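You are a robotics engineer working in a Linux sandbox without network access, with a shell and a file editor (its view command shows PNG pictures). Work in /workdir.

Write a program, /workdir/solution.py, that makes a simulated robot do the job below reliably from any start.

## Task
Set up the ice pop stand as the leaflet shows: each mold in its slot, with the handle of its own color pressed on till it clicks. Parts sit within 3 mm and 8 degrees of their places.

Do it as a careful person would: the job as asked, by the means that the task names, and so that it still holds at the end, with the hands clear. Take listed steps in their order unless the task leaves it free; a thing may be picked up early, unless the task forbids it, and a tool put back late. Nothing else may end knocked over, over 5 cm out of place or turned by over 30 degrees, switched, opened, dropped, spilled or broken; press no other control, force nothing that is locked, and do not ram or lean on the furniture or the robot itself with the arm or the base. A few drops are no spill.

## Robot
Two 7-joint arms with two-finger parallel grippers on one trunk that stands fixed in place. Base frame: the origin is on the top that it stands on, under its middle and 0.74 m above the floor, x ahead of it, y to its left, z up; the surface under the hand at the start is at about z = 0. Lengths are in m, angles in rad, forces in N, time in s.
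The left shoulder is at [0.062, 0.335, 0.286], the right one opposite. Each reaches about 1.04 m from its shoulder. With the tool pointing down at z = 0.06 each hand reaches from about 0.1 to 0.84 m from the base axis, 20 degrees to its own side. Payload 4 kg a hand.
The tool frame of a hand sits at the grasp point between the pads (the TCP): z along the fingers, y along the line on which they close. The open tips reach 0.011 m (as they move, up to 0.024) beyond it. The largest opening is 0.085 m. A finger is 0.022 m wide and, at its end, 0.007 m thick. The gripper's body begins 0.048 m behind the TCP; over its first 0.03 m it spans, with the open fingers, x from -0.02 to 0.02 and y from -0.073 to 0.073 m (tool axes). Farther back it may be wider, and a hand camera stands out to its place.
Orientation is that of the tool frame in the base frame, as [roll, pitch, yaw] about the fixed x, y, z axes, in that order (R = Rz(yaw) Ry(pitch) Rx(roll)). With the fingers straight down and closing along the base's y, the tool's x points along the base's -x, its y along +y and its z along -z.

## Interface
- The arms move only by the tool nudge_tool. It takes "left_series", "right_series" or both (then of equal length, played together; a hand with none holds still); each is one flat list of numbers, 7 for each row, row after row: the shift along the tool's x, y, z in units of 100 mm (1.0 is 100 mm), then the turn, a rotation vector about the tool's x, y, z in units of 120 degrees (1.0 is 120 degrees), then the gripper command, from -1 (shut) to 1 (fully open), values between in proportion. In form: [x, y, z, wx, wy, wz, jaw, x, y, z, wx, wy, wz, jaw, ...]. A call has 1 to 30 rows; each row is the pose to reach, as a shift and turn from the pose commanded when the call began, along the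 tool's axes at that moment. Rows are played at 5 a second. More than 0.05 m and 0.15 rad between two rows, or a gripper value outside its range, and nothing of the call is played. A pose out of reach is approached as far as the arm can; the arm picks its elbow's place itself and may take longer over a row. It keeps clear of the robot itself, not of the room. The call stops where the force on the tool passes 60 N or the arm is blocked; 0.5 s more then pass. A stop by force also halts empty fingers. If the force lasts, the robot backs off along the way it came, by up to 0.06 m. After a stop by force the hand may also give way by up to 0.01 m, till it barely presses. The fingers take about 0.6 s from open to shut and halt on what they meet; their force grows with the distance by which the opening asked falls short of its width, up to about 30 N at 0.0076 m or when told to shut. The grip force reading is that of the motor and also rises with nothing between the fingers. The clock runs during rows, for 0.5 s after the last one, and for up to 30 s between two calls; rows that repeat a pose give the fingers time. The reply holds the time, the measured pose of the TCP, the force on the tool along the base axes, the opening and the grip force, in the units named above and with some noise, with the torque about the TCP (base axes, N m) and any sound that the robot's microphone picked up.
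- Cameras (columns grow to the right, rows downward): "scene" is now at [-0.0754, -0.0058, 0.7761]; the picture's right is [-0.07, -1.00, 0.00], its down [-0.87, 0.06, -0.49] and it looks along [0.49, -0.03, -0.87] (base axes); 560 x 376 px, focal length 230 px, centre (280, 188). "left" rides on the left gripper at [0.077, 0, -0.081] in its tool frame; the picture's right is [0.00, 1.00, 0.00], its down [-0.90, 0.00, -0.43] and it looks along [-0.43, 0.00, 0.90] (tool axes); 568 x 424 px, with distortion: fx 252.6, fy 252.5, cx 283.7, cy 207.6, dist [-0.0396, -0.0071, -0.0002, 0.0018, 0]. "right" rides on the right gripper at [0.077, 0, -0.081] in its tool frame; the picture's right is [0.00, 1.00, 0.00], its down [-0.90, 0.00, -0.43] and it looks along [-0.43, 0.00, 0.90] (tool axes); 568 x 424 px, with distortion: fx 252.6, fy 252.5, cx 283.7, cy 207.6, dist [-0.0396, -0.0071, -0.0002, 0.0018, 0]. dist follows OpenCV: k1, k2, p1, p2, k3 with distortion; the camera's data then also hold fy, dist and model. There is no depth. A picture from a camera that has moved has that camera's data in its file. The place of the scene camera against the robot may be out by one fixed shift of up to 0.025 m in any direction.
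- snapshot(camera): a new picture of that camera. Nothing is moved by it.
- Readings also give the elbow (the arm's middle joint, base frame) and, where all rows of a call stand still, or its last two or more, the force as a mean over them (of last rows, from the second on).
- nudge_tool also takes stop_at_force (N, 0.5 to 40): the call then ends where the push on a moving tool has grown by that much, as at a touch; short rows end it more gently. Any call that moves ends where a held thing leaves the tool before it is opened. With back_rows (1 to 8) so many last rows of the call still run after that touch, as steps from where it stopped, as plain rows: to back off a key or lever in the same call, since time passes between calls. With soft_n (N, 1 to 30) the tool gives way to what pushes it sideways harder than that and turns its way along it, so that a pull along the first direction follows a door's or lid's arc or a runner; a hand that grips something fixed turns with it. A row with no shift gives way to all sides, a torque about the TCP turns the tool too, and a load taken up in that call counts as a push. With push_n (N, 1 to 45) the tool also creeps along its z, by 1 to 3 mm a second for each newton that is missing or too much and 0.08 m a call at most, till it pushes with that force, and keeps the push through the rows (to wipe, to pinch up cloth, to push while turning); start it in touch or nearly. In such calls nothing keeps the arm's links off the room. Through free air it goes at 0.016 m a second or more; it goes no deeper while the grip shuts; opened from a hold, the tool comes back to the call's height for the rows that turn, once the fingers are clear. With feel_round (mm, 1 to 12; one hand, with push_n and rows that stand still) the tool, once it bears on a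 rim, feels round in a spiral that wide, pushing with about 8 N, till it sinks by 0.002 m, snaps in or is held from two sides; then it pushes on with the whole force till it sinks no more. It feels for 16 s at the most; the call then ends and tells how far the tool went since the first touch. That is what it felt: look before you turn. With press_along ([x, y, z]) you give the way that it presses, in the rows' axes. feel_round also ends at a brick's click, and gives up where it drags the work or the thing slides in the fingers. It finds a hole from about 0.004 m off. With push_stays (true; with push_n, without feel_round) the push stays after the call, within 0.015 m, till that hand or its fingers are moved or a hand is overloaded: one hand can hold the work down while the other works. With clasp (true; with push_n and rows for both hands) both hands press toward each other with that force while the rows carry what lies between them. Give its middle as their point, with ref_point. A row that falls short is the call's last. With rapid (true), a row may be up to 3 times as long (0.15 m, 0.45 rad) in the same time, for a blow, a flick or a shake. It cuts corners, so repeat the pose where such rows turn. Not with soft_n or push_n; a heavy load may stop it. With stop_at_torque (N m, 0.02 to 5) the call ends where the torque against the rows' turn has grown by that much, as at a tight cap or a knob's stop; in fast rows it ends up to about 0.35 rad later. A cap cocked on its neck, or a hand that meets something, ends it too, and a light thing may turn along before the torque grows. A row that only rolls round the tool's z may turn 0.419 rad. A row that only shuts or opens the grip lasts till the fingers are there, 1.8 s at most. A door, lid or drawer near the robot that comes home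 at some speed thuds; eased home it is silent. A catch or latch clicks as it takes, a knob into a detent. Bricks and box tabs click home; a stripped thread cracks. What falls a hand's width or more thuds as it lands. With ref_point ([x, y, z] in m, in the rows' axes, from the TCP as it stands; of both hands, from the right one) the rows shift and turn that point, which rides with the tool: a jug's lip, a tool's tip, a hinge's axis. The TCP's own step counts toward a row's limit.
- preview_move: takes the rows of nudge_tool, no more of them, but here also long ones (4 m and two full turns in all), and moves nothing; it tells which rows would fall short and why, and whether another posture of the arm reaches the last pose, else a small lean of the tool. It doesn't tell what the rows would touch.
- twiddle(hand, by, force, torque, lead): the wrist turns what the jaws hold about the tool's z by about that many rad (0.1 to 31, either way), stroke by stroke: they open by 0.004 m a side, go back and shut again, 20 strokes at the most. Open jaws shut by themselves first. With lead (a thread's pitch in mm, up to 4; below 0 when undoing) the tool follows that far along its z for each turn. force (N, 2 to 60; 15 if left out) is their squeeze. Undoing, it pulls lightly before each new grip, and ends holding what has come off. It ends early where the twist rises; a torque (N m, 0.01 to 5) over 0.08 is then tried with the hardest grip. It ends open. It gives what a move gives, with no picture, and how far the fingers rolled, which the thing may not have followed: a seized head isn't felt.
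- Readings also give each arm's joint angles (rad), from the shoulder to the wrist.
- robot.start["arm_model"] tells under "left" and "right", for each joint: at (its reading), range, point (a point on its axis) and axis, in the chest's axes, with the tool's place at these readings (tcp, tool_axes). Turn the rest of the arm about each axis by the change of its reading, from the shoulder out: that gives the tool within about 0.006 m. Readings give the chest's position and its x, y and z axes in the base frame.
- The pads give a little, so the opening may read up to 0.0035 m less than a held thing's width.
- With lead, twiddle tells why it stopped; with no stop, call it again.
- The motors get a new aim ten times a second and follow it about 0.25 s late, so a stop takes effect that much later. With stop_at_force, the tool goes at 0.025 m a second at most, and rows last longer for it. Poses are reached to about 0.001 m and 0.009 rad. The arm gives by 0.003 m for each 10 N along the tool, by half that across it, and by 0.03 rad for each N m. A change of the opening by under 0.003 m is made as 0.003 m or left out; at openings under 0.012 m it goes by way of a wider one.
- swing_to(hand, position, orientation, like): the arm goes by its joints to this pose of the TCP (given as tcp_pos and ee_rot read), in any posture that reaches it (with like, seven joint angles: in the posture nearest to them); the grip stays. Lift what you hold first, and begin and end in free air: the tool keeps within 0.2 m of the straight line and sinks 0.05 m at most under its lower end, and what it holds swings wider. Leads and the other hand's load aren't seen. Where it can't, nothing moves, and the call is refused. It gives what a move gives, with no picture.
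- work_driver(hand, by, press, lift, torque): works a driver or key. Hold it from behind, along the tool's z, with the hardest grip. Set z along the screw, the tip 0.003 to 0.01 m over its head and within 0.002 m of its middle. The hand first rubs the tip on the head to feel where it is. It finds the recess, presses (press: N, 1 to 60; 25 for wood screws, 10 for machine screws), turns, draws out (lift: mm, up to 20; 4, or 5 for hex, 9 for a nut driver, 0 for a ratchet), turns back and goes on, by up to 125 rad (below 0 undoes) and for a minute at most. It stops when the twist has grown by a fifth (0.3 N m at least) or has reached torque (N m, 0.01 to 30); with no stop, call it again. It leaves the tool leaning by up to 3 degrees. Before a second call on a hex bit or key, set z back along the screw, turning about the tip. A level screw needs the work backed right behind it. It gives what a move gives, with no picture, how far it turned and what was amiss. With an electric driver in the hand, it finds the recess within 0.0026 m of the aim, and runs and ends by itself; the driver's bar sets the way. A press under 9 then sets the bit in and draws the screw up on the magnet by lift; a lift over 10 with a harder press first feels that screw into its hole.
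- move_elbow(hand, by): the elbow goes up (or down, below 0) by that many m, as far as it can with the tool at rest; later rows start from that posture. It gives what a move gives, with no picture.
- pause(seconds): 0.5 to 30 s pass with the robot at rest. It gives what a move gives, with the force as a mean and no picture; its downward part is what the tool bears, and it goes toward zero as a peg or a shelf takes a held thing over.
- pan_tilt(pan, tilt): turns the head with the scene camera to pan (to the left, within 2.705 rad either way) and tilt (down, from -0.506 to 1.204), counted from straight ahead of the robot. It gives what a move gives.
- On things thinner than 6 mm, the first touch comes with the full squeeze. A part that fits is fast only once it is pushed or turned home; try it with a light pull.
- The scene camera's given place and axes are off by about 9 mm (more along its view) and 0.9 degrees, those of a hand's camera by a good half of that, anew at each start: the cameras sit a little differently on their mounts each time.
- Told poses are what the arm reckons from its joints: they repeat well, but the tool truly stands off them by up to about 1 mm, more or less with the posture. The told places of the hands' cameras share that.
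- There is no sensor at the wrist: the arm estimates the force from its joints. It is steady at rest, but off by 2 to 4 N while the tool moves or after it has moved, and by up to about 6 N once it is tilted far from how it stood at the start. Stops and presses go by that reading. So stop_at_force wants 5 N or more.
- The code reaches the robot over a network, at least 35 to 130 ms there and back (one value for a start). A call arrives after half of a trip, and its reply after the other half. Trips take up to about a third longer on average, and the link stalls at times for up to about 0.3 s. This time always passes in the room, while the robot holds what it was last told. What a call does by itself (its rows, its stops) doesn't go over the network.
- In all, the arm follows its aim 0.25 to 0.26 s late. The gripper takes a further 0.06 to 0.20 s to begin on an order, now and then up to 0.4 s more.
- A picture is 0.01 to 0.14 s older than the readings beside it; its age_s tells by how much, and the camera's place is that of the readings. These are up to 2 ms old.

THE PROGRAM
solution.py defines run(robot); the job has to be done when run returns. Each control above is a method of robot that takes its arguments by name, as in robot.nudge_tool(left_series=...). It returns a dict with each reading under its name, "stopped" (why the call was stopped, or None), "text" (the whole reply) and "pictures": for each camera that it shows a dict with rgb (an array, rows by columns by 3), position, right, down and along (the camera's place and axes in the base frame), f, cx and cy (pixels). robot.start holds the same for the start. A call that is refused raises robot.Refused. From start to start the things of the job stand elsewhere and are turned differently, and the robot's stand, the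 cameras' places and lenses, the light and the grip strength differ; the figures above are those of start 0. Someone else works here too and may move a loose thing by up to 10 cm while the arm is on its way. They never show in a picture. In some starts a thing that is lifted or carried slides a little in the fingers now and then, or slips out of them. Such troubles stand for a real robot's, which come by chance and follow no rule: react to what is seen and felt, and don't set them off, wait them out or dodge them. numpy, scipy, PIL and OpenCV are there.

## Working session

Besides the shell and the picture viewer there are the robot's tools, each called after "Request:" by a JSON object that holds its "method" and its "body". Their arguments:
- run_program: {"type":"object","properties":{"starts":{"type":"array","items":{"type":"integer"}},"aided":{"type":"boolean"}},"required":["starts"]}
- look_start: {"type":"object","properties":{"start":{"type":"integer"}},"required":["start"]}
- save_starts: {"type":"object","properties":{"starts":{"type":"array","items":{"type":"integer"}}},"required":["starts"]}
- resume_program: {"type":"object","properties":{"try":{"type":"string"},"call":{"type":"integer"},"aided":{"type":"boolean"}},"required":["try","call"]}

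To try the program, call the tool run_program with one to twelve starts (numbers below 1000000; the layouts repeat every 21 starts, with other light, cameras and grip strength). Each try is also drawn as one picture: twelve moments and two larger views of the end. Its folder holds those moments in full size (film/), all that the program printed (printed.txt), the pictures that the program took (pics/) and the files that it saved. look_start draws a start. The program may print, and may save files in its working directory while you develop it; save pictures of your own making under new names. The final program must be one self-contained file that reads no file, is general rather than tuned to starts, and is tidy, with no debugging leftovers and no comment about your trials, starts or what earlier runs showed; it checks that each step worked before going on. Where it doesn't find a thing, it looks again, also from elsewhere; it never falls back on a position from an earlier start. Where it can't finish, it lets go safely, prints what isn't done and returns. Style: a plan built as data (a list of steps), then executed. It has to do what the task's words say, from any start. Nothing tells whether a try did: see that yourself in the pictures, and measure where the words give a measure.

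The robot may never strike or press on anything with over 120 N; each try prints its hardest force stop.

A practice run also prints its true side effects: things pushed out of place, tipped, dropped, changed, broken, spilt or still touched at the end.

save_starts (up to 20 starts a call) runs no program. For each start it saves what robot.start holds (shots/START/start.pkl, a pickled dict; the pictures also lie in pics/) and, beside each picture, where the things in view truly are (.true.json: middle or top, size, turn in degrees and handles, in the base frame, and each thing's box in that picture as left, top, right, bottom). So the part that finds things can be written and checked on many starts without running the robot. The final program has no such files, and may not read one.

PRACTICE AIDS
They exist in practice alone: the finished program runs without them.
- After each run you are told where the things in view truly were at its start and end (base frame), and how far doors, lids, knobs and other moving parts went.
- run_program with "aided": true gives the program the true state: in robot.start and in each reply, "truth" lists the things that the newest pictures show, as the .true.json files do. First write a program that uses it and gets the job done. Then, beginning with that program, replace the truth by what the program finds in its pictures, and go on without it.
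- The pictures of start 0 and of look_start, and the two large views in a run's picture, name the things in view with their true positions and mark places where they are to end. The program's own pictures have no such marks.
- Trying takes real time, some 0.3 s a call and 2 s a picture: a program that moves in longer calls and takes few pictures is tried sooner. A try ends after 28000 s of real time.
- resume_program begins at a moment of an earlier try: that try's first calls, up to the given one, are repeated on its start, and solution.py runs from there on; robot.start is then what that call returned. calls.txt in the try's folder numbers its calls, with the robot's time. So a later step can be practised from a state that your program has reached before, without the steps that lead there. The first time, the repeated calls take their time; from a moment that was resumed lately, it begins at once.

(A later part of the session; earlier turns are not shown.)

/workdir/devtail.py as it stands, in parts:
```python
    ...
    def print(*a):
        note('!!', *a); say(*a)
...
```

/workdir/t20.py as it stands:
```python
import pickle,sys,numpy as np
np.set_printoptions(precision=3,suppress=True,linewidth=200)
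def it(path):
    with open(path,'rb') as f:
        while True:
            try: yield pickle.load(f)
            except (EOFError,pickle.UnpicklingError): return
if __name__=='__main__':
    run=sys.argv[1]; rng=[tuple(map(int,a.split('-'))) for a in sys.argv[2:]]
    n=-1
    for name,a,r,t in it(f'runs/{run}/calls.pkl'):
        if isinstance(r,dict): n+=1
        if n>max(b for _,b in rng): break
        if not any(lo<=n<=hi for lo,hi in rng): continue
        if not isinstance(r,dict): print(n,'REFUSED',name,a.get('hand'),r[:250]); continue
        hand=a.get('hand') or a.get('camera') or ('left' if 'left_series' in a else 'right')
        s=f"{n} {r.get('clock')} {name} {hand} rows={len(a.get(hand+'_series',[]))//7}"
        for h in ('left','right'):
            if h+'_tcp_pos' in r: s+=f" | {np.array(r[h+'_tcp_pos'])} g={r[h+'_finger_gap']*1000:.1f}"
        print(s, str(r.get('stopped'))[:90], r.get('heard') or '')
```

Request:
{"method": "run_program", "body": {"starts": [0,2,3,5,6,7,8,9,10,11,12,13], "aided": true}}

```text
start 0: the program crashed; ended at 328 s after 173 calls; force stops 0; side effects: none; picture: runs/015_start0/film.png
truly, at the start (base frame, m): ice pop mold middle [0.372, 0.31, 0.045], turned -90.0 degrees; ice pop mold middle [0.17, 0.28, 0.041], turned -159.0 degrees; ice pop mold middle [0.338, 0.145, 0.045], turned 111.0 degrees; ice pop mold middle [0.191, 0.126, 0.041], turned 122.0 degrees; ice pop mold middle [0.253, 0.401, 0.041], turned 64.0 degrees; ice pop mold middle [0.338, 0.22, 0.045], turned 134.0 degrees; ice pop handle middle [0.347, -0.471, 0.023], turned -178.0 degrees; ice pop handle middle [0.273, -0.496, 0.019], turned 9.0 degrees; ice pop handle middle [0.303, -0.298, 0.023], turned 114.0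 degrees; ice pop handle middle [0.423, -0.49, 0.019], turned 86.0 degrees; ice pop handle middle [0.41, -0.166, 0.019], turned -20.0 degrees; ice pop handle middle [0.203, -0.411, 0.014], turned 108.0 degrees; parts tray middle [0.33, -0.348, 0.018], turned -90.0 degrees; leaflet middle [0.579, -0.034, 0.133], turned -92.0 degrees; ice pop stand middle [0.315, -0.063, 0.024], turned -90.0 degrees; parts tray middle [0.33, 0.222, 0.007], turned -90.0 degrees
truly, at the end (base frame, m): ice pop mold middle [0.345, 0.007, 0.049], turned -89.0 degrees; ice pop mold middle [0.346, -0.065, 0.049], turned -89.0 degrees; ice pop mold middle [0.346, -0.136, 0.049], turned 90.0 degrees; ice pop mold middle [0.191, 0.126, 0.041], turned 122.0 degrees; ice pop mold middle [0.051, -0.091, 0.011], turned -64.0 degrees; ice pop mold middle [0.284, -0.137, 0.049], turned 91.0 degrees; ice pop handle middle [0.347, -0.471, 0.023], turned -178.0 degrees; ice pop handle middle [0.273, -0.496, 0.019], turned 9.0 degrees; ice pop handle middle [0.303, -0.298, 0.023], turned 114.0 degrees; ice pop handle middle [0.423, -0.49, 0.019], turned 86.0 degrees; ice pop handle middle [0.41, -0.166, 0.019], turned -20.0 degrees; ice pop handle middle [0.203, -0.411, 0.014], turned 108.0 degrees; ice pop stand middle [0.315, -0.065, 0.024], turned -90.0 degrees; leaflet middle [0.579, -0.034, 0.133], turned -92.0 degrees; parts tray middle [0.33, 0.222, 0.007], turned -90.0 degrees; parts tray middle [0.33, -0.348, 0.018], turned -90.0 degrees
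put the front row's molds in: the blue mold does not go in
Traceback (most recent call last):
  File "solution.py", line 1900, in run
    try: _run(robot)
         ~~~~^^^^^^^
  File "solution.py", line 1874, in run
    while plan and job.attempt(*plan[0]):
                   ~~~~~~~~~~~^^^^^^^^^^
  File "solution.py", line 1850, in attempt
    action()
    ~~~~~~^^
  File "solution.py", line 1812, in fill
    self.examine(arm)
    ~~~~~~~~~~~~^^^^^
  File "solution.py", line 1770, in examine
    self.scout.check_hold(arm, [crew.snapshot(arm.camera), *views])
    ~~~~~~~~~~~~~~~~~~~~~^^^^^^^^^^^^^^^^^^^^^^^^^^^^^^^^^^^^^^^^^^
  File "solution.py", line 1576, in check_hold
    fit = part.fit_held(views, self.bench.things(part))
          ^^^^^^^^^^^^^
AttributeError: 'NoneType' object has no attribute 'fit_held'

start 2: the program ran to its end; ended at 829 s after 470 calls; force stops 0; side effects: none; picture: runs/015_start2/film.png
truly, at the start (base frame, m): ice pop mold middle [0.384, 0.358, 0.045], turned -92.0 degrees; ice pop mold middle [0.228, 0.407, 0.041], turned 103.0 degrees; ice pop mold middle [0.354, 0.208, 0.045], turned -124.0 degrees; ice pop mold middle [0.276, 0.334, 0.045], turned -69.0 degrees; ice pop mold middle [0.138, 0.247, 0.041], turned 90.0 degrees; ice pop mold middle [0.383, 0.306, 0.045], turned -176.0 degrees; ice pop handle middle [0.372, -0.298, 0.055], turned -90.0 degrees; ice pop handle middle [0.209, -0.455, 0.019], turned 37.0 degrees; ice pop handle middle [0.265, -0.364, 0.022], turned 102.0 degrees; ice pop handle middle [0.359, -0.409, 0.023], turned 5.0 degrees; ice pop handle middle [0.372, -0.21, 0.055], turned -90.0 degrees; ice pop handle middle [0.3, -0.262, 0.023], turned 29.0 degrees; leaflet middle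 [0.58, -0.013, 0.133], turned -90.0 degrees; parts tray middle [0.339, 0.272, 0.007], turned -92.0 degrees; ice pop stand middle [0.315, -0.013, 0.024], turned -90.0 degrees; parts tray middle [0.33, -0.298, 0.018], turned -90.0 degrees
truly, at the end (base frame, m): ice pop mold middle [0.346, 0.059, 0.049], turned -90.0 degrees; ice pop mold middle [0.347, -0.013, 0.049], turned -90.0 degrees; ice pop mold middle [0.347, -0.085, 0.049], turned -90.0 degrees; ice pop mold middle [0.284, 0.059, 0.049], turned -90.0 degrees; ice pop mold middle [0.284, -0.013, 0.049], turned -90.0 degrees; ice pop mold middle [0.285, -0.085, 0.049], turned 90.0 degrees; ice pop handle middle [0.346, 0.059, 0.086], turned -89.0 degrees; ice pop handle middle [0.347, -0.013, 0.086], turned 91.0 degrees; ice pop handle middle [0.347, -0.085, 0.086], turned 91.0 degrees; ice pop handle middle [0.284, 0.059, 0.086], turned -90.0 degrees; ice pop handle middle [0.284, -0.013, 0.086], turned -90.0 degrees; ice pop handle middle [0.285, -0.085, 0.086], turned 90.0 degrees; parts tray middle [0.329, -0.298, 0.018], turned -90.0 degrees; parts tray middle [0.339, 0.272, 0.007], turned -92.0 degrees
put the back row's molds in: no longer in place: yellow mold
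press the front row's handles on: no longer in place: blue handle

start 3: the program ran to its end; ended at 813 s after 488 calls; force stops 0; side effects: none; picture: runs/015_start3/film.png
truly, at the start (base frame, m): ice pop mold middle [0.372, 0.46, 0.045], turned -90.0 degrees; ice pop mold middle [0.169, 0.378, 0.041], turned -94.0 degrees; ice pop mold middle [0.332, 0.281, 0.045], turned 90.0 degrees; ice pop mold middle [0.279, 0.408, 0.045], turned -176.0 degrees; ice pop mold middle [0.165, 0.285, 0.041], turned 176.0 degrees; ice pop mold middle [0.372, 0.372, 0.045], turned -90.0 degrees; ice pop handle middle [0.372, -0.198, 0.055], turned -90.0 degrees; ice pop handle middle [0.257, -0.358, 0.019], turned -60.0 degrees; ice pop handle middle [0.221, -0.199, 0.014], turned 109.0 degrees; ice pop handle middle [0.308, -0.212, 0.023], turned 124.0 degrees; ice pop handle middle [0.351, -0.135, 0.023], turned 11.0 degrees; ice pop handle middle [0.212, -0.118, 0.019], turned 175.0 degrees; leaflet middle [0.576, 0.07, 0.133], turned -82.0 degrees; parts tray middle [0.33, -0.198, 0.018], turned -90.0 degrees; parts tray middle [0.33, 0.372, 0.007], turned -90.0 degrees; ice pop stand middle [0.315, 0.087, 0.024], turned -90.0 degrees
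truly, at the end (base frame, m): ice pop mold middle [0.346, 0.158, 0.049], turned -90.0 degrees; ice pop mold middle [0.346, 0.086, 0.049], turned 90.0 degrees; ice pop mold middle [0.347, 0.014, 0.049], turned 90.0 degrees; ice pop mold middle [0.284, 0.157, 0.049], turned 90.0 degrees; ice pop mold middle [0.284, 0.086, 0.049], turned -90.0 degrees; ice pop mold middle [0.285, 0.013, 0.049], turned -90.0 degrees; ice pop handle middle [0.346, 0.158, 0.086], turned -89.0 degrees; ice pop handle middle [0.346, 0.086, 0.086], turned 90.0 degrees; ice pop handle middle [0.347, 0.014, 0.086], turned 90.0 degrees; ice pop handle middle [0.284, 0.157, 0.086], turned 90.0 degrees; ice pop handle middle [0.284, 0.086, 0.086], turned -90.0 degrees; ice pop handle middle [0.285, 0.013, 0.086], turned 90.0 degrees; parts tray middle [0.33, 0.372, 0.007], turned -90.0 degrees; parts tray middle [0.33, -0.198, 0.018], turned -90.0 degrees; ice pop stand middle [0.315, 0.086, 0.024], turned -90.0 degrees
put the back row's molds in: the orange mold does not go in
put the back row's molds in: the orange mold slipped out of the hand

start 5: the program crashed; ended at 218 s after 104 calls; force stops 0; side effects: none; picture: runs/015_start5/film.png
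truly, at the start (base frame, m): ice pop mold middle [0.372, 0.46, 0.045], turned -90.0 degrees; ice pop mold middle [0.347, 0.261, 0.045], turned -81.0 degrees; ice pop mold middle [0.203, 0.464, 0.041], turned 115.0 degrees; ice pop mold middle [0.226, 0.395, 0.041], turned 110.0 degrees; ice pop mold middle [0.307, 0.333, 0.045], turned -2.0 degrees; ice pop handle middle [0.322, -0.189, 0.023], turned 147.0 degrees; ice pop handle middle [0.276, -0.383, 0.019], turned 172.0 degrees; ice pop handle middle [0.113, -0.187, 0.019], turned 19.0 degrees; ice pop handle middle [0.392, -0.211, 0.022], turned 116.0 degrees; ice pop handle middle [0.372, -0.11, 0.055], turned -90.0 degrees; ice pop handle middle [0.224, -0.15, 0.019], turned -72.0 degrees; ice pop stand middle [0.315, 0.087, 0.024], turned -90.0 degrees; leaflet middle [0.576, 0.11, 0.133], turned -87.0 degrees; parts tray middle [0.33, 0.372, 0.007], turned -90.0 degrees; parts tray middle [0.33, -0.198, 0.018], turned -90.0 degrees
truly, at the end (base frame, m): ice pop mold middle [0.372, 0.46, 0.045], turned -90.0 degrees; ice pop mold middle [0.347, 0.073, 0.075], turned -90.0 degrees; ice pop mold middle [0.346, 0.014, 0.049], turned -90.0 degrees; ice pop mold middle [0.203, 0.464, 0.041], turned 115.0 degrees; ice pop mold middle [0.226, 0.395, 0.041], turned 110.0 degrees; ice pop mold middle [0.307, 0.333, 0.045], turned -2.0 degrees; ice pop handle middle [0.322, -0.189, 0.023], turned 147.0 degrees; ice pop handle middle [0.276, -0.383, 0.019], turned 172.0 degrees; ice pop handle middle [0.113, -0.187, 0.019], turned 19.0 degrees; ice pop handle middle [0.392, -0.211, 0.022], turned 116.0 degrees; ice pop handle middle [0.372, -0.11, 0.055], turned -90.0 degrees; ice pop handle middle [0.224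, -0.15, 0.019], turned -72.0 degrees; leaflet middle [0.576, 0.11, 0.133], turned -87.0 degrees; ice pop stand middle [0.315, 0.087, 0.024], turned -90.0 degrees; parts tray middle [0.33, -0.198, 0.018], turned -90.0 degrees; parts tray middle [0.33, 0.372, 0.007], turned -90.0 degrees
put the back row's molds in: the orange mold does not go in
Traceback (most recent call last):
  File "solution.py", line 1900, in run
    try: _run(robot)
         ~~~~^^^^^^^
  File "solution.py", line 1874, in run
    while plan and job.attempt(*plan[0]):
                   ~~~~~~~~~~~^^^^^^^^^^
  File "solution.py", line 1850, in attempt
    action()
    ~~~~~~^^
  File "solution.py", line 1812, in fill
    self.examine(arm)
    ~~~~~~~~~~~~^^^^^
  File "solution.py", line 1770, in examine
    self.scout.check_hold(arm, [crew.snapshot(arm.camera), *views])
    ~~~~~~~~~~~~~~~~~~~~~^^^^^^^^^^^^^^^^^^^^^^^^^^^^^^^^^^^^^^^^^^
  File "solution.py", line 1576, in check_hold
    fit = part.fit_held(views, self.bench.things(part))
          ^^^^^^^^^^^^^
AttributeError: 'NoneType' object has no attribute 'fit_held'

start 6: the program ran to its end; ended at 865 s after 530 calls; force stops 1, the hardest at 63 N; side effects: none; picture: runs/015_start6/film.png
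truly, at the start (base frame, m): ice pop mold middle [0.398, 0.239, 0.045], turned 94.0 degrees; ice pop mold middle [0.205, 0.247, 0.041], turned -76.0 degrees; ice pop mold middle [0.333, 0.238, 0.045], turned -96.0 degrees; ice pop mold middle [0.184, 0.134, 0.041], turned 120.0 degrees; ice pop mold middle [0.292, 0.352, 0.041], turned 143.0 degrees; ice pop mold middle [0.372, 0.172, 0.045], turned -90.0 degrees; ice pop handle middle [0.34, -0.447, 0.018], turned -176.0 degrees; ice pop handle middle [0.299, -0.585, 0.019], turned -14.0 degrees; ice pop handle middle [0.315, -0.5, 0.022], turned 94.0 degrees; ice pop handle middle [0.398, -0.462, 0.023], turned -95.0 degrees; ice pop handle middle [0.393, -0.357, 0.023], turned -130.0 degrees; ice pop handle middle [0.212, -0.382, 0.019], turned -95.0 degrees; leaflet middle [0.58, -0.13, 0.133], turned -89.0 degrees; parts tray middle [0.33, -0.398, 0.018], turned -90.0 degrees; ice pop stand middle [0.315, -0.113, 0.024], turned -90.0 degrees; parts tray middle [0.33, 0.172, 0.007], turned -90.0 degrees
truly, at the end (base frame, m): ice pop mold middle [0.346, -0.041, 0.049], turned 90.0 degrees; ice pop mold middle [0.346, -0.113, 0.049], turned -90.0 degrees; ice pop mold middle [0.346, -0.185, 0.049], turned -90.0 degrees; ice pop mold middle [0.285, -0.041, 0.049], turned 90.0 degrees; ice pop mold middle [0.284, -0.113, 0.049], turned -90.0 degrees; ice pop mold middle [0.284, -0.185, 0.049], turned -90.0 degrees; ice pop handle middle [0.346, -0.041, 0.086], turned 90.0 degrees; ice pop handle middle [0.346, -0.113, 0.086], turned 90.0 degrees; ice pop handle middle [0.346, -0.185, 0.086], turned 90.0 degrees; ice pop handle middle [0.285, -0.041, 0.086], turned 90.0 degrees; ice pop handle middle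 [0.284, -0.113, 0.086], turned 90.0 degrees; ice pop handle middle [0.284, -0.185, 0.086], turned 91.0 degrees; parts tray middle [0.33, -0.397, 0.018], turned -90.0 degrees
put the back row's molds in: the red mold slipped out of the hand
press the back row's handles on: the orange handle did not click
press the front row's handles on: the blue handle did not click

start 7: the program ran to its end; ended at 502 s after 274 calls; force stops 0; side effects: none; picture: runs/015_start7/film.png
truly, at the start (base frame, m): ice pop mold middle [0.333, 0.432, 0.045], turned 163.0 degrees; ice pop mold middle [0.165, 0.337, 0.041], turned 155.0 degrees; ice pop mold middle [0.372, 0.284, 0.045], turned -90.0 degrees; ice pop mold middle [0.288, 0.284, 0.045], turned -90.0 degrees; ice pop mold middle [0.288, 0.372, 0.045], turned -90.0 degrees; ice pop mold middle [0.372, 0.372, 0.045], turned -90.0 degrees; ice pop handle middle [0.366, -0.241, 0.022], turned -127.0 degrees; ice pop handle middle [0.239, -0.37, 0.014], turned 112.0 degrees; ice pop handle middle [0.196, -0.137, 0.019], turned -71.0 degrees; ice pop handle middle [0.37, -0.32, 0.023], turned -161.0 degrees; ice pop handle middle [0.36, -0.083, 0.024], turned -167.0 degrees; ice pop handle middle [0.274, -0.135, 0.055], turned -79.0 degrees; leaflet middle [0.577, 0.137, 0.133], turned -94.0 degrees; parts tray middle [0.333, -0.212, 0.018], turned -78.0 degrees; ice pop stand middle [0.315, 0.087, 0.024], turned -90.0 degrees; parts tray middle [0.33, 0.372, 0.007], turned -90.0 degrees
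truly, at the end (base frame, m): ice pop mold middle [0.345, 0.158, 0.049], turned 90.0 degrees; ice pop mold middle [0.346, 0.086, 0.049], turned -89.0 degrees; ice pop mold middle [0.346, 0.014, 0.049], turned -90.0 degrees; ice pop mold middle [0.284, 0.159, 0.049], turned -91.0 degrees; ice pop mold middle [0.284, 0.086, 0.049], turned 90.0 degrees; ice pop mold middle [0.283, 0.014, 0.049], turned -90.0 degrees; ice pop handle middle [0.366, -0.241, 0.022], turned -127.0 degrees; ice pop handle middle [0.239, -0.37, 0.014], turned 112.0 degrees; ice pop handle middle [0.346, 0.014, 0.086], turned 90.0 degrees; ice pop handle middle [0.37, -0.32, 0.023], turned -161.0 degrees; ice pop handle middle [0.36, -0.083, 0.024], turned -167.0 degrees; ice pop handle middle [0.274, -0.135, 0.055], turned -79.0 degrees; parts tray middle [0.33, 0.372, 0.007], turned -90.0 degrees; parts tray middle [0.333, -0.212, 0.018], turned -78.0 degrees; leaflet middle [0.577, 0.137, 0.133], turned -94.0 degrees; ice pop stand middle [0.315, 0.087, 0.024], turned -90.0 degrees
press the back row's handles on: no free route for the left arm
press the back row's handles on: no free route for the left arm
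press the back row's handles on: no free route for the left arm
press the back row's handles on: no free route for the left arm
press the back row's handles on: no free route for the left arm
press the back row's handles on: no free route for the left arm
press the back row's handles on: no free route for the left arm
press the back row's handles on: no free route for the left arm
press the back row's handles on: no free route for the left arm
press the back row's handles on: no free route for the left arm
press the back row's handles on: no free route for the left arm
press the back row's handles on: no free route for the left arm
press the back row's handles on: no free route for the left arm
press the back row's handles on: no free route for the left arm
press the back row's handles on: no free route for the left arm
press the back row's handles on: no free route for the left arm
Not done: press the back row's handles on; press the front row's handles on; check the finished stand
Not in place: red handle, orange handle, green handle, blue handle, purple handle

start 8: the program ran to its end; ended at 1313 s after 757 calls; force stops 0; side effects: none; picture: runs/015_start8/film.png
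truly, at the start (base frame, m): ice pop mold middle [0.367, 0.351, 0.045], turned -90.0 degrees; ice pop mold middle [0.228, 0.45, 0.041], turned -55.0 degrees; ice pop mold middle [0.314, 0.182, 0.045], turned -64.0 degrees; ice pop mold middle [0.13, 0.227, 0.041], turned -133.0 degrees; ice pop mold middle [0.183, 0.347, 0.041], turned -142.0 degrees; ice pop mold middle [0.332, 0.266, 0.045], turned -61.0 degrees; ice pop handle middle [0.312, -0.311, 0.023], turned 5.0 degrees; ice pop handle middle [0.29, -0.383, 0.055], turned -87.0 degrees; ice pop handle middle [0.249, -0.463, 0.019], turned -135.0 degrees; ice pop handle middle [0.396, -0.359, 0.022], turned -100.0 degrees; ice pop handle middle [0.327, -0.21, 0.023], turned 42.0 degrees; ice pop handle middle [0.228, -0.361, 0.014], turned 90.0 degrees; parts tray middle [0.327, -0.293, 0.018], turned -87.0 degrees; leaflet middle [0.58, -0.042, 0.133], turned -91.0 degrees; parts tray middle [0.325, 0.263, 0.007], turned -90.0 degrees; ice pop stand middle [0.315, -0.013, 0.024], turned -90.0 degrees
truly, at the end (base frame, m): ice pop mold middle [0.346, 0.058, 0.049], turned -90.0 degrees; ice pop mold middle [0.345, -0.014, 0.049], turned 90.0 degrees; ice pop mold middle [0.346, -0.086, 0.049], turned -90.0 degrees; ice pop mold middle [0.285, 0.059, 0.053], turned -90.0 degrees; ice pop mold middle [0.284, -0.014, 0.049], turned -90.0 degrees; ice pop mold middle [0.284, -0.085, 0.049], turned -90.0 degrees; ice pop handle middle [0.346, 0.058, 0.086], turned 90.0 degrees; ice pop handle middle [0.345, -0.014, 0.086], turned 90.0 degrees; ice pop handle middle [0.346, -0.086, 0.086], turned 90.0 degrees; ice pop handle middle [0.134, 0.09, 0.019], turned -2.0 degrees; ice pop handle middle [0.284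, -0.014, 0.086], turned 90.0 degrees; ice pop handle middle [0.284, -0.085, 0.086], turned 90.0 degrees; parts tray middle [0.327, -0.293, 0.018], turned -87.0 degrees; parts tray middle [0.325, 0.263, 0.007], turned -90.0 degrees
put the back row's molds in: no longer in place: blue mold
press the front row's handles on: the green handle met something
press the front row's handles on: the green handle does not go in
press the front row's handles on: the green handle does not go in
press the front row's handles on: the green handle does not go in
press the front row's handles on: the green handle does not go in
press the front row's handles on: the green handle does not go in
press the front row's handles on: the green handle does not go in
press the front row's handles on: the green handle does not go in
press the front row's handles on: the green handle does not go in
press the front row's handles on: the green handle does not go in
press the front row's handles on: the green handle met something
press the front row's handles on: the green handle met something
press the front row's handles on: the green handle met something
press the front row's handles on: the green handle met something
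press the front row's handles on: the green handle met something
press the front row's handles on: the green handle does not go in
Not done: press the front row's handles on; check the finished stand
Not in place: green handle

start 9: the program ran to its end; ended at 794 s after 474 calls; force stops 0; side effects: none; picture: runs/015_start9/film.png
truly, at the start (base frame, m): ice pop mold middle [0.372, 0.26, 0.045], turned -90.0 degrees; ice pop mold middle [0.188, 0.09, 0.041], turned 65.0 degrees; ice pop mold middle [0.372, 0.084, 0.045], turned -90.0 degrees; ice pop mold middle [0.192, 0.267, 0.041], turned -17.0 degrees; ice pop mold middle [0.202, 0.175, 0.041], turned -125.0 degrees; ice pop mold middle [0.372, 0.172, 0.045], turned -90.0 degrees; ice pop handle middle [0.346, -0.396, 0.023], turned -151.0 degrees; ice pop handle middle [0.29, -0.516, 0.021], turned 140.0 degrees; ice pop handle middle [0.215, -0.381, 0.014], turned 53.0 degrees; ice pop handle middle [0.386, -0.553, 0.014], turned -174.0 degrees; ice pop handle middle [0.342, -0.315, 0.023], turned -151.0 degrees; ice pop handle middle [0.288, -0.31, 0.055], turned -90.0 degrees; leaflet middle [0.578, -0.119, 0.133], turned -86.0 degrees; parts tray middle [0.33, -0.398, 0.018], turned -90.0 degrees; parts tray middle [0.33, 0.172, 0.007], turned -90.0 degrees; ice pop stand middle [0.315, -0.113, 0.024], turned -90.0 degrees
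truly, at the end (base frame, m): ice pop mold middle [0.346, -0.041, 0.049], turned -90.0 degrees; ice pop mold middle [0.346, -0.113, 0.049], turned 90.0 degrees; ice pop mold middle [0.346, -0.185, 0.049], turned -90.0 degrees; ice pop mold middle [0.284, -0.041, 0.049], turned -90.0 degrees; ice pop mold middle [0.285, -0.113, 0.049], turned -90.0 degrees; ice pop mold middle [0.284, -0.185, 0.049], turned -90.0 degrees; ice pop handle middle [0.346, -0.041, 0.086], turned 90.0 degrees; ice pop handle middle [0.346, -0.113, 0.086], turned 90.0 degrees; ice pop handle middle [0.346, -0.185, 0.086], turned 90.0 degrees; ice pop handle middle [0.284, -0.041, 0.086], turned 90.0 degrees; ice pop handle middle [0.285, -0.113, 0.086], turned 90.0 degrees; ice pop handle middle [0.284, -0.185, 0.086], turned -90.0 degrees; parts tray middle [0.33, -0.398, 0.018], turned -90.0 degrees
put the back row's molds in: no longer in place: orange mold
press the back row's handles on: no longer in place: orange handle

start 10: the program ran to its end; ended at 791 s after 471 calls; force stops 0; side effects: none; picture: runs/015_start10/film.png
truly, at the start (base frame, m): ice pop mold middle [0.328, 0.235, 0.045], turned -90.0 degrees; ice pop mold middle [0.136, 0.134, 0.041], turned 172.0 degrees; ice pop mold middle [0.372, 0.084, 0.045], turned -90.0 degrees; ice pop mold middle [0.174, 0.32, 0.041], turned -77.0 degrees; ice pop mold middle [0.206, 0.083, 0.041], turned 129.0 degrees; ice pop mold middle [0.372, 0.172, 0.045], turned -90.0 degrees; ice pop handle middle [0.362, -0.405, 0.055], turned -93.0 degrees; ice pop handle middle [0.212, -0.386, 0.019], turned -32.0 degrees; ice pop handle middle [0.448, -0.511, 0.019], turned 93.0 degrees; ice pop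 handle middle [0.338, -0.281, 0.024], turned 169.0 degrees; ice pop handle middle [0.255, -0.576, 0.014], turned -166.0 degrees; leaflet middle [0.579, -0.141, 0.133], turned -79.0 degrees; parts tray middle [0.33, 0.172, 0.007], turned -90.0 degrees; parts tray middle [0.32, -0.403, 0.018], turned -93.0 degrees; ice pop stand middle [0.315, -0.113, 0.024], turned -90.0 degrees
truly, at the end (base frame, m): ice pop mold middle [0.346, -0.042, 0.049], turned -90.0 degrees; ice pop mold middle [0.345, -0.115, 0.049], turned 90.0 degrees; ice pop mold middle [0.346, -0.187, 0.049], turned -90.0 degrees; ice pop mold middle [0.283, -0.042, 0.049], turned 90.0 degrees; ice pop mold middle [0.284, -0.115, 0.049], turned 90.0 degrees; ice pop mold middle [0.284, -0.187, 0.049], turned -90.0 degrees; ice pop handle middle [0.346, -0.042, 0.086], turned -91.0 degrees; ice pop handle middle [0.345, -0.115, 0.086], turned 91.0 degrees; ice pop handle middle [0.346, -0.187, 0.086], turned 90.0 degrees; ice pop handle middle [0.283, -0.042, 0.086], turned 90.0 degrees; ice pop handle middle [0.284, -0.115, 0.086], turned 90.0 degrees; ice pop handle middle [0.284, -0.187, 0.086], turned 90.0 degrees; parts tray middle [0.32, -0.403, 0.018], turned -93.0 degrees

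start 11: the program ran to its end; ended at 899 s after 509 calls; force stops 0; side effects: none; picture: runs/015_start11/film.png
truly, at the start (base frame, m): ice pop mold middle [0.372, 0.41, 0.045], turned -90.0 degrees; ice pop mold middle [0.271, 0.367, 0.045], turned 16.0 degrees; ice pop mold middle [0.378, 0.268, 0.045], turned 176.0 degrees; ice pop mold middle [0.23, 0.508, 0.041], turned -31.0 degrees; ice pop mold middle [0.177, 0.265, 0.041], turned -76.0 degrees; ice pop mold middle [0.372, 0.322, 0.045], turned -90.0 degrees; ice pop handle middle [0.399, -0.352, 0.023], turned 102.0 degrees; ice pop handle middle [0.283, -0.432, 0.019], turned -131.0 degrees; ice pop handle middle [0.3, -0.131, 0.028], turned 122.0 degrees; ice pop handle middle [0.317, -0.329, 0.023], turned 67.0 degrees; ice pop handle middle [0.442, -0.304, 0.019], turned -150.0 degrees; ice pop handle middle [0.13, -0.179, 0.019], turned 157.0 degrees; parts tray middle [0.33, 0.322, 0.007], turned -90.0 degrees; leaflet middle [0.58, 0.098, 0.133], turned -97.0 degrees; ice pop stand middle [0.315, 0.037, 0.024], turned -90.0 degrees; parts tray middle [0.33, -0.248, 0.018], turned -90.0 degrees
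truly, at the end (base frame, m): ice pop mold middle [0.346, 0.106, 0.049], turned -90.0 degrees; ice pop mold middle [0.346, 0.034, 0.049], turned 90.0 degrees; ice pop mold middle [0.347, -0.037, 0.049], turned 90.0 degrees; ice pop mold middle [0.284, 0.106, 0.049], turned -90.0 degrees; ice pop mold middle [0.284, 0.034, 0.049], turned -90.0 degrees; ice pop mold middle [0.284, -0.038, 0.049], turned -90.0 degrees; ice pop handle middle [0.346, 0.106, 0.086], turned 90.0 degrees; ice pop handle middle [0.346, 0.034, 0.086], turned 91.0 degrees; ice pop handle middle [0.347, -0.037, 0.086], turned 90.0 degrees; ice pop handle middle [0.284, 0.106, 0.086], turned 90.0 degrees; ice pop handle middle [0.284, 0.034, 0.086], turned -90.0 degrees; ice pop handle middle [0.284, -0.038, 0.086], turned 90.0 degrees; parts tray middle [0.33, 0.322, 0.007], turned -90.0 degrees; parts tray middle [0.33, -0.248, 0.018], turned -90.0 degrees
press the front row's handles on: no longer in place: purple handle

start 12: the program ran to its end; ended at 839 s after 489 calls; force stops 0; side effects: none; picture: runs/015_start12/film.png
truly, at the start (base frame, m): ice pop mold middle [0.375, 0.275, 0.045], turned -88.0 degrees; ice pop mold middle [0.189, 0.183, 0.041], turned 31.0 degrees; ice pop mold middle [0.381, 0.099, 0.045], turned -88.0 degrees; ice pop mold middle [0.297, 0.096, 0.045], turned -88.0 degrees; ice pop mold middle [0.227, 0.323, 0.041], turned 164.0 degrees; ice pop mold middle [0.329, 0.178, 0.045], turned -66.0 degrees; ice pop handle middle [0.403, -0.4, 0.024], turned 98.0 degrees; ice pop handle middle [0.198, -0.371, 0.014], turned 72.0 degrees; ice pop handle middle [0.231, -0.529, 0.014], turned 102.0 degrees; ice pop handle middle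 [0.574, -0.512, 0.019], turned -98.0 degrees; ice pop handle middle [0.34, -0.317, 0.023], turned 168.0 degrees; ice pop handle middle [0.294, -0.447, 0.022], turned -122.0 degrees; leaflet middle [0.578, -0.153, 0.133], turned -93.0 degrees; parts tray middle [0.331, -0.387, 0.018], turned -90.0 degrees; parts tray middle [0.336, 0.186, 0.007], turned -88.0 degrees; ice pop stand middle [0.315, -0.113, 0.024], turned -90.0 degrees
truly, at the end (base frame, m): ice pop mold middle [0.346, -0.041, 0.049], turned -90.0 degrees; ice pop mold middle [0.346, -0.112, 0.049], turned -90.0 degrees; ice pop mold middle [0.346, -0.185, 0.049], turned -90.0 degrees; ice pop mold middle [0.284, -0.04, 0.049], turned -90.0 degrees; ice pop mold middle [0.284, -0.113, 0.049], turned 90.0 degrees; ice pop mold middle [0.284, -0.185, 0.049], turned -90.0 degrees; ice pop handle middle [0.346, -0.041, 0.086], turned 90.0 degrees; ice pop handle middle [0.346, -0.112, 0.086], turned -89.0 degrees; ice pop handle middle [0.346, -0.185, 0.086], turned 90.0 degrees; ice pop handle middle [0.284, -0.04, 0.086], turned -90.0 degrees; ice pop handle middle [0.284, -0.113, 0.086], turned 90.0 degrees; ice pop handle middle [0.284, -0.185, 0.086], turned 89.0 degrees; parts tray middle [0.331, -0.387, 0.018], turned -90.0 degrees; parts tray middle [0.336, 0.186, 0.007], turned -88.0 degrees

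start 13: the program ran to its end; ended at 472 s after 267 calls; force stops 0; side effects: none; picture: runs/015_start13/film.png
truly, at the start (base frame, m): ice pop mold middle [0.375, 0.307, 0.045], turned -87.0 degrees; ice pop mold middle [0.193, 0.374, 0.041], turned -38.0 degrees; ice pop mold middle [0.383, 0.131, 0.045], turned -87.0 degrees; ice pop mold middle [0.208, 0.213, 0.041], turned 130.0 degrees; ice pop mold middle [0.134, 0.215, 0.041], turned 110.0 degrees; ice pop mold middle [0.327, 0.214, 0.045], turned 69.0 degrees; ice pop handle middle [0.372, -0.348, 0.055], turned -90.0 degrees; ice pop handle middle [0.178, -0.504, 0.019], turned -1.0 degrees; ice pop handle middle [0.232, -0.373, 0.017], turned 84.0 degrees; ice pop handle middle [0.402, -0.452, 0.023], turned -80.0 degrees; ice pop handle middle [0.391, -0.247, 0.023], turned 78.0 degrees; ice pop handle middle [0.317, -0.403, 0.026], turned 0.0 degrees; leaflet middle [0.574, -0.046, 0.133], turned -95.0 degrees; ice pop stand middle [0.315, -0.063, 0.024], turned -90.0 degrees; parts tray middle [0.337, 0.217, 0.007], turned -87.0 degrees; parts tray middle [0.33, -0.348, 0.018], turned -90.0 degrees
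truly, at the end (base frame, m): ice pop mold middle [0.345, 0.008, 0.049], turned -90.0 degrees; ice pop mold middle [0.345, -0.063, 0.049], turned 90.0 degrees; ice pop mold middle [0.347, -0.136, 0.049], turned -90.0 degrees; ice pop mold middle [0.284, 0.007, 0.049], turned 90.0 degrees; ice pop mold middle [0.284, -0.064, 0.049], turned -89.0 degrees; ice pop mold middle [0.284, -0.136, 0.049], turned 91.0 degrees; ice pop handle middle [0.372, -0.348, 0.055], turned -90.0 degrees; ice pop handle middle [0.178, -0.504, 0.019], turned -1.0 degrees; ice pop handle middle [0.347, -0.136, 0.086], turned 91.0 degrees; ice pop handle middle [0.402, -0.452, 0.023], turned -80.0 degrees; ice pop handle middle [0.391, -0.247, 0.023], turned 78.0 degrees; ice pop handle middle [0.317, -0.403, 0.026], turned 0.0 degrees; parts tray middle [0.33, -0.348, 0.018], turned -90.0 degrees; parts tray middle [0.337, 0.217, 0.007], turned -87.0 degrees
press the back row's handles on: no free route for the left arm
press the back row's handles on: no free route for the left arm
press the back row's handles on: no free route for the left arm
press the back row's handles on: no free route for the left arm
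press the back row's handles on: no free route for the left arm
press the back row's handles on: no free route for the left arm
press the back row's handles on: no free route for the left arm
press the back row's handles on: no free route for the left arm
press the back row's handles on: no free route for the left arm
press the back row's handles on: no free route for the left arm
press the back row's handles on: no free route for the left arm
press the back row's handles on: no free route for the left arm
press the back row's handles on: no free route for the left arm
press the back row's handles on: no free route for the left arm
press the back row's handles on: no free route for the left arm
press the back row's handles on: no free route for the left arm
Not done: press the back row's handles on; press the front row's handles on; check the finished stand
Not in place: red handle, orange handle, green handle, blue handle, purple handle
```

```bash
cd /workdir; for k in 0 3 5; do echo == $k; grep -m1 -B9 -A3 'does not go in' runs/015_start$k/notes.txt | grep -v around | cut -c1-150; done; python3 t21.py 015_start{0,3,5,6,8} | grep -v 'slide.*handle' | cut -c1-220
```

```text
== 0
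[146 19]   target blue mold [ 0.2 -0.   0.6 -0.4 -0.1  0.1] 0.85 [80 98]
[148 19]   down None [ 0.3  0.1  0.1  0.4  0.2 -0.4]
[149 19]   shut 25.6 26.0 [-0.8  0.5 -0.6]
[153 19]   hold blue mold [-20.3   0.5  12.3   2.8 -14.3   0.7] 0.58 [76] 25.6
[156 20]   hold blue mold [  6.5  -0.7 -12.7  -2.6  -5.3  -0.3] 0.51 [60] 25.6
[156 20]   stand [-1.3  0.6  0.  -0.  -0.   0.3] 0.8 [80]
[160 20]   hold blue mold [-4.8 -0.  -3.8 -0.1 -9.8 -0.4] 0.54 [57] 25.6
[160 20]   stand [ 0.3  0.6  0.  -0.  -0.   0.1] 0.84 [53]
[162 20]   seat stopped in row 6 ( [ 0.2 -0.2 33.3 -0.   0.  -0.3] [-3.3  1.9 -0.3]
[162 20] !! put the front row's molds in: the blue mold does not go in
[173 21] Traceback (most recent call last):
  File "solution.py", line 1900, in run
    try: _run(robot)
== 3
[73 15]   down None [ 0.6  0.7 -0.5 -0.1  0.3 -0. ]
[74 15]   shut 25.5 26.0 [-1.9 -0.1 -0.9]
[80 15]   hold orange mold [ 2.6  0.2 -7.4 -0.1  3.5  0.3] 0.72 [108] 25.5
[83 15]   hold orange mold [-0.9  0.9  0.7  0.6 -0.8 -0. ] 0.74 [107] 25.5
[83 15]   stand [ 1.4  0.3 -0.  -0.  -0.   0. ] 0.95 [178]
[87 15]   hold orange mold [-0.3 -0.5 -0.  -0.3 -1.3 -0.6] 0.73 [94] 25.5
[87 15]   stand [ 0.  -0.6 -0.  -0.  -0.  -0.1] 0.94 [155]
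[89 15]   seat stopped in row 2 ( [-0.1 -0.3 50.  -0.1  0.  -0.3] [ 1.5 -0.9  0.7]
[89 15] !! put the back row's molds in: the orange mold does not go in
[92 21] lay aside orange mold [149.8  76.9  76.7]
[94 21] !! put the back row's molds in: the orange mold slipped out of the hand
[96 21] looking at [241.5  45.3   0. ] left 0.2 ['orange mold']
== 5
[77 17]   down None [ 0.4 -0.4 -0.7  0.1 -0.  -0.1]
[78 17]   shut 25.5 26.0 [1.4 0.1 1.4]
[82 17]   hold orange mold [ 1.7 -0.1 -0.9  0.3 -0.5 -0.3] 0.75 [108] 25.5
[86 17]   hold orange mold [ 0.5 -0.1 -1.7 -0.7  3.1 -0. ] 0.78 [107] 25.5
[86 17]   stand [-0.  -0.4  0.  -0.   0.  -0.1] 0.95 [172]
[90 18]   hold orange mold [-0.3  0.   0.2 -0.3 -0.3 -0.4] 0.88 [95] 25.5
[90 18]   stand [0.  0.1 0.  0.  0.  0. ] 0.94 [153]
[92 18]   seat stopped in row 4 ( [-0.1 -0.7 40.1  0.   0.   0.3] [ 0.1 -1.6  2.6]
[92 18] !! put the back row's molds in: the orange mold does not go in
[104 19] Traceback (most recent call last):
  File "solution.py", line 1900, in run
    try: _run(robot)
015_start3 76 SLIP left nudge_tool mold gap 25.5 -> 25.5 from [0.169, 0.378, 0.041] tilt 0 tcp [170. 385.  88.] toolz [-0. -6. -8.] now [([0.169, 0.378, 0.047], 0)] None
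      then 77 [('mold', [0.169, 0.378, 0.047], 0)]
```

```bash
cd /workdir && cat > t23.py <<'E'
import sys,dev,numpy as np
from scipy.spatial.transform import Rotation as Ro
np.set_printoptions(precision=1,suppress=True,linewidth=220)
run,hand,lo,hi=sys.argv[1],sys.argv[2],int(sys.argv[3]),int(sys.argv[4]); n=-1
for name,a,r,t in dev.it(f'runs/{run}/calls.pkl'):
    if not isinstance(r,dict): continue
    n+=1
    if n>hi: break
    if n<lo or 'clock' not in r or not (a.get('hand')==hand or hand+'_series' in a): continue
    p=np.array(r[hand+'_tcp_pos']); R=Ro.from_euler('xyz',r[hand+'_ee_rot']).as_matrix()
    o=min([o for o in r.get('truth') or [] if o['name'][8:] in('mold','handle')] or [dict(centre=[9,9,9],tilt=0,yaw=0)],key=lambda o:np.linalg.norm(o['centre']-p))
    s=a.get(hand+'_series',[0]*7)
    print(n,name[:5],len(s)//7,f'jaw {(s[-1]+1)*42.6:.1f} gap {r[hand+"_finger_gap"]*1e3:.1f} F {r[hand+"_grasp_force"]}',p*1e3,'z',R[:,2],o['centre'],o['tilt'],o['yaw'],'rel',R.T@(o['centre']-p)*1e3,str(r['stopped'])[8:90] if r['stopped'] else '',r.get('heard') or '')
E
python3 t23.py 015_start0 left 149 166;python3 t23.py 015_start0 right 149 166; echo; python3 t23.py 015_start3 left 74 94; echo; python3 t23.py 015_start5 left 78 95;  python3 t23.py 015_start5 right 78 95
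```

```text
166 swing 1 jaw 42.6 gap 37.2 F 0.2 [320.7  49.1 251.8] z [-0.3 -0.8 -0.6] [0.345, 0.007, 0.049] 0 -89.0 rel [-123.4  -92.6  140.3]  
149 nudge 3 jaw 0.0 gap 25.6 F 29.9 [252.7 398.1  83.2] z [ 0.1  0.2 -1. ] [0.253, 0.4, 0.041] 1 63.0 rel [-6.5  0.1 41.7]  
150 nudge 3 jaw 24.4 gap 25.6 F 3.0 [252.9 398.1  83.2] z [ 0.1  0.2 -1. ] [0.253, 0.4, 0.041] 1 63.0 rel [-6.6 -0.1 41.7]  
151 nudge 6 jaw 24.4 gap 25.6 F 2.9 [251.6 398.3 128.2] z [ 0.1  0.2 -1. ] [0.252, 0.4, 0.086] 1 63.0 rel [-6.6  0.2 41.7]  
152 nudge 5 jaw 24.4 gap 25.6 F 2.6 [252.3 397.8 215.3] z [ 0.1  0.2 -1. ] [0.253, 0.4, 0.173] 0 63.0 rel [-6.   0.3 41.9]  
154 swing 1 jaw 42.6 gap 25.6 F 2.9 [223.1 -93.5 246.2] z [ 0.2 -0.4 -0.9] [0.225, -0.11, 0.207] 22 -9.0 rel [-5.8  0.5 42.2]  
155 swing 1 jaw 42.6 gap 25.6 F 3.5 [288.4 -63.4 231.6] z [-0.  -0.4 -0.9] [0.286, -0.077, 0.191] 16 -90.0 rel [-6.   0.3 42.5]  
157 nudge 2 jaw 24.4 gap 25.6 F 3.0 [284.6 -59.2 231.2] z [ 0.  -0.5 -0.8] [0.284, -0.076, 0.193] 21 -90.0 rel [-6.1  0.9 41.3]  
158 nudge 18 jaw 24.4 gap 25.6 F 3.0 [282.7 -58.5 143.3] z [ 0.  -0.5 -0.9] [0.282, -0.076, 0.105] 20 -89.0 rel [-5.2  0.7 41.8]  
159 nudge 3 jaw 0.0 gap 25.6 F 27.5 [282.5 -57.9 143.7] z [ 0.  -0.5 -0.9] [0.282, -0.075, 0.105] 20 -89.0 rel [-5.8  0.5 41.9]  
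161 nudge 2 jaw 0.0 gap 25.6 F 27.0 [283.8 -55.9 143.9] z [-0.  -0.7 -0.8] [0.283, -0.079, 0.108] 30 -90.0 rel [-6.3  0.7 42.2]  
162 nudge 12 jaw 0.0 gap 25.6 F 27.4 [284.1 -56.8 127.2] z [ 0.  -0.7 -0.7] [0.284, -0.08, 0.092] 30 -90.0 rel [-6.1  0.2 41.7] in row 6 (right hand): the force on the tool changed by as much as was asked; the  
163 nudge 6 jaw 0.0 gap 25.6 F 26.9 [284.4 -59.4 231. ] z [ 0.  -0.5 -0.8] [0.284, -0.077, 0.192] 21 -90.0 rel [-6.   0.9 42.4]  
164 nudge 2 jaw 0.0 gap 25.6 F 26.3 [288.7 -63.3 231.6] z [-0.  -0.4 -0.9] [0.286, -0.077, 0.192] 16 -90.0 rel [-5.5  0.7 41.6]  
165 nudge 3 jaw 24.4 gap 24.4 F 0.0 [288.7 -63.3 231.7] z [-0.  -0.4 -0.9] [0.346, -0.065, 0.049] 0 -89.0 rel [-79.9 -65.5 161.2]  thud

74 nudge 3 jaw 0.0 gap 25.5 F 32.3 [170.1 386.   79.8] z [-0.  -0.6 -0.8] [0.169, 0.378, 0.041] 0 -94.0 rel [15.9 -0.1 36.3]  
75 nudge 3 jaw 24.3 gap 25.5 F 31.8 [169.9 385.3  79.8] z [-0.  -0.6 -0.8] [0.169, 0.378, 0.041] 0 -94.0 rel [16.4  0.  35.9]  
76 nudge 6 jaw 24.3 gap 25.5 F 2.5 [169.5 385.1  87.8] z [-0.  -0.6 -0.8] [0.169, 0.378, 0.047] 0 -93.0 rel [17.7  0.4 37.4] in row 2 (left hand): the held thing left the tool; the commanded pose is now the  
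77 nudge 3 jaw 0.0 gap 25.5 F 29.2 [169.5 384.9  87.4] z [-0.  -0.6 -0.8] [0.169, 0.378, 0.047] 0 -93.0 rel [17.7  0.5 37. ]  
78 nudge 3 jaw 24.3 gap 25.5 F 3.3 [169.5 385.   87.4] z [-0.  -0.6 -0.8] [0.169, 0.378, 0.041] 0 -93.0 rel [21.1  0.5 41.9]  
79 nudge 7 jaw 24.3 gap 25.5 F 3.3 [170.1 386.4 209.1] z [-0.  -0.6 -0.8] [0.169, 0.38, 0.163] 0 -93.0 rel [21.3 -0.2 41.4]  
81 swing 1 jaw 42.6 gap 25.5 F 3.8 [262.  299.9 223.8] z [-0.5 -0.1 -0.9] [0.259, 0.299, 0.177] 5 -176.0 rel [21.2 -0.3 41.8]  
82 swing 1 jaw 42.6 gap 25.5 F 3.4 [345.1  85.1 206.8] z [ 0.   0.6 -0.8] [0.345, 0.095, 0.161] 4 91.0 rel [21.5  0.6 41.6]  
84 nudge 1 jaw 24.3 gap 25.5 F 3.5 [347.7  85.1 206.9] z [-0.   0.6 -0.8] [0.347, 0.094, 0.161] 4 91.0 rel [21.7  0.4 41.4]  
85 nudge 15 jaw 24.3 gap 25.5 F 31.5 [347.1  85.  134.3] z [-0.   0.6 -0.8] [0.347, 0.094, 0.088] 3 91.0 rel [22.   0.1 41.7]  
86 nudge 3 jaw 0.0 gap 25.5 F 31.4 [347.1  85.  134.3] z [-0.   0.6 -0.8] [0.347, 0.094, 0.088] 3 91.0 rel [22.   0.1 41.7]  
88 nudge 1 jaw 0.0 gap 25.5 F 31.5 [346.9  84.3 134.6] z [ 0.   0.6 -0.8] [0.347, 0.092, 0.088] 2 90.0 rel [22.1  0.  41.7]  
89 nudge 11 jaw 0.0 gap 25.5 F 32.3 [346.8  84.6 134.7] z [ 0.   0.6 -0.8] [0.347, 0.093, 0.089] 2 90.0 rel [21.  -0.1 41.4] in row 2 (left hand): the force on the tool changed by as much as was asked; the c 
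90 nudge 4 jaw 0.0 gap 25.5 F 31.8 [347.   85.5 206.6] z [-0.   0.6 -0.8] [0.347, 0.094, 0.161] 3 91.0 rel [21.7 -0.3 41. ]  
91 nudge 1 jaw 0.0 gap 25.5 F 31.5 [345.5  84.9 206.9] z [-0.   0.6 -0.8] [0.346, 0.095, 0.161] 4 91.0 rel [21.5 -0.1 41.8]  
92 nudge 3 jaw 24.3 gap 24.4 F 0.2 [345.5  84.9 206.7] z [-0.   0.6 -0.8] [0.347, 0.073, 0.075] 30 90.0 rel [93.3  0.5 93.7]  
93 swing 1 jaw 42.6 gap 24.4 F 0.0 [240.6  46.9 221.8] z [-0.3  0.4 -0.9] [0.347, 0.073, 0.075] 30 90.0 rel [116.3 -98.8 101.3]  
94 nudge 3 jaw 0.0 gap 0.0 F 24.4 [240.7  47.  221.8] z [-0.3  0.4 -0.9] [0.347, 0.073, 0.075] 30 90.0 rel [116.3 -99.  101. ]  

78 nudge 3 jaw 0.0 gap 25.5 F 32.3 [119.7 419.5  82.2] z [-0.6  0.1 -0.8] [0.113, 0.42, 0.041] 0 -6.0 rel [17.8  0.5 37.8]  
79 nudge 3 jaw 24.3 gap 25.5 F 3.0 [119.8 419.4  82.2] z [-0.6  0.1 -0.8] [0.113, 0.42, 0.041] 0 -6.0 rel [17.7  0.4 37.8]  
80 nudge 6 jaw 24.3 gap 25.5 F 2.4 [119.6 419.5 128.1] z [-0.6  0.1 -0.8] [0.113, 0.421, 0.087] 0 -6.0 rel [17.7 -0.5 37.7]  
81 nudge 5 jaw 24.3 gap 25.5 F 2.8 [150.8 420.3 211.6] z [-0.6  0.1 -0.8] [0.144, 0.421, 0.17] 0 -6.0 rel [17.8  0.3 38.2]  
84 swing 1 jaw 42.6 gap 25.5 F 2.8 [298.8 392.6 226.2] z [-0.3  0.5 -0.8] [0.296, 0.402, 0.185] 6 -52.0 rel [17.8 -0.1 38.4]  
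85 swing 1 jaw 42.6 gap 25.5 F 2.6 [346.3  82.6 211.4] z [-0.   0.6 -0.8] [0.346, 0.09, 0.17] 1 -90.0 rel [18.1  0.1 37.9]  
87 nudge 1 jaw 24.3 gap 25.5 F 2.8 [344.8  81.3 211.5] z [ 0.   0.6 -0.8] [0.345, 0.091, 0.171] 4 -91.0 rel [17.5  0.  37.8]  
88 nudge 15 jaw 24.3 gap 25.5 F 2.1 [345.2  82.3 136.5] z [ 0.   0.6 -0.8] [0.346, 0.092, 0.096] 4 -91.0 rel [18.  -0.7 37.6]  
89 nudge 3 jaw 0.0 gap 25.5 F 30.3 [345.3  82.3 136.7] z [ 0.   0.6 -0.8] [0.346, 0.092, 0.096] 4 -91.0 rel [18.  -0.6 37.8]  
91 nudge 1 jaw 0.0 gap 25.5 F 30.2 [345.5  81.2 136.6] z [ 0.   0.6 -0.8] [0.346, 0.091, 0.096] 4 -91.0 rel [17.5 -0.3 37.9]  
92 nudge 11 jaw 0.0 gap 25.5 F 30.1 [345.4  80.7 128.3] z [ 0.   0.6 -0.8] [0.346, 0.09, 0.088] 4 -91.0 rel [17.7 -0.5 37.4] in row 4 (left hand): the force on the tool changed by as much as was asked; the c 
93 nudge 5 jaw 0.0 gap 25.5 F 29.1 [345.1  82.7 212. ] z [ 0.   0.6 -0.8] [0.345, 0.092, 0.171] 4 -91.0 rel [17.8  0.3 38.1]  
94 nudge 1 jaw 0.0 gap 25.5 F 29.6 [346.1  82.  211. ] z [-0.   0.6 -0.8] [0.346, 0.09, 0.17] 1 -90.0 rel [17.5 -0.1 37.9]  
95 nudge 3 jaw 24.3 gap 24.1 F 0.1 [346.2  82.  211. ] z [-0.   0.6 -0.8] [0.347, 0.073, 0.075] 29 -90.0 rel [ 86.9  -1.5 105. ]  
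83 swing 1 jaw 42.6 gap 37.1 F 0.0 [ 339.5 -320.3  399.9] z [-0.  0. -1.] [0.276, -0.383, 0.019] 107 172.0 rel [-90.    0.5 380.7]  
```

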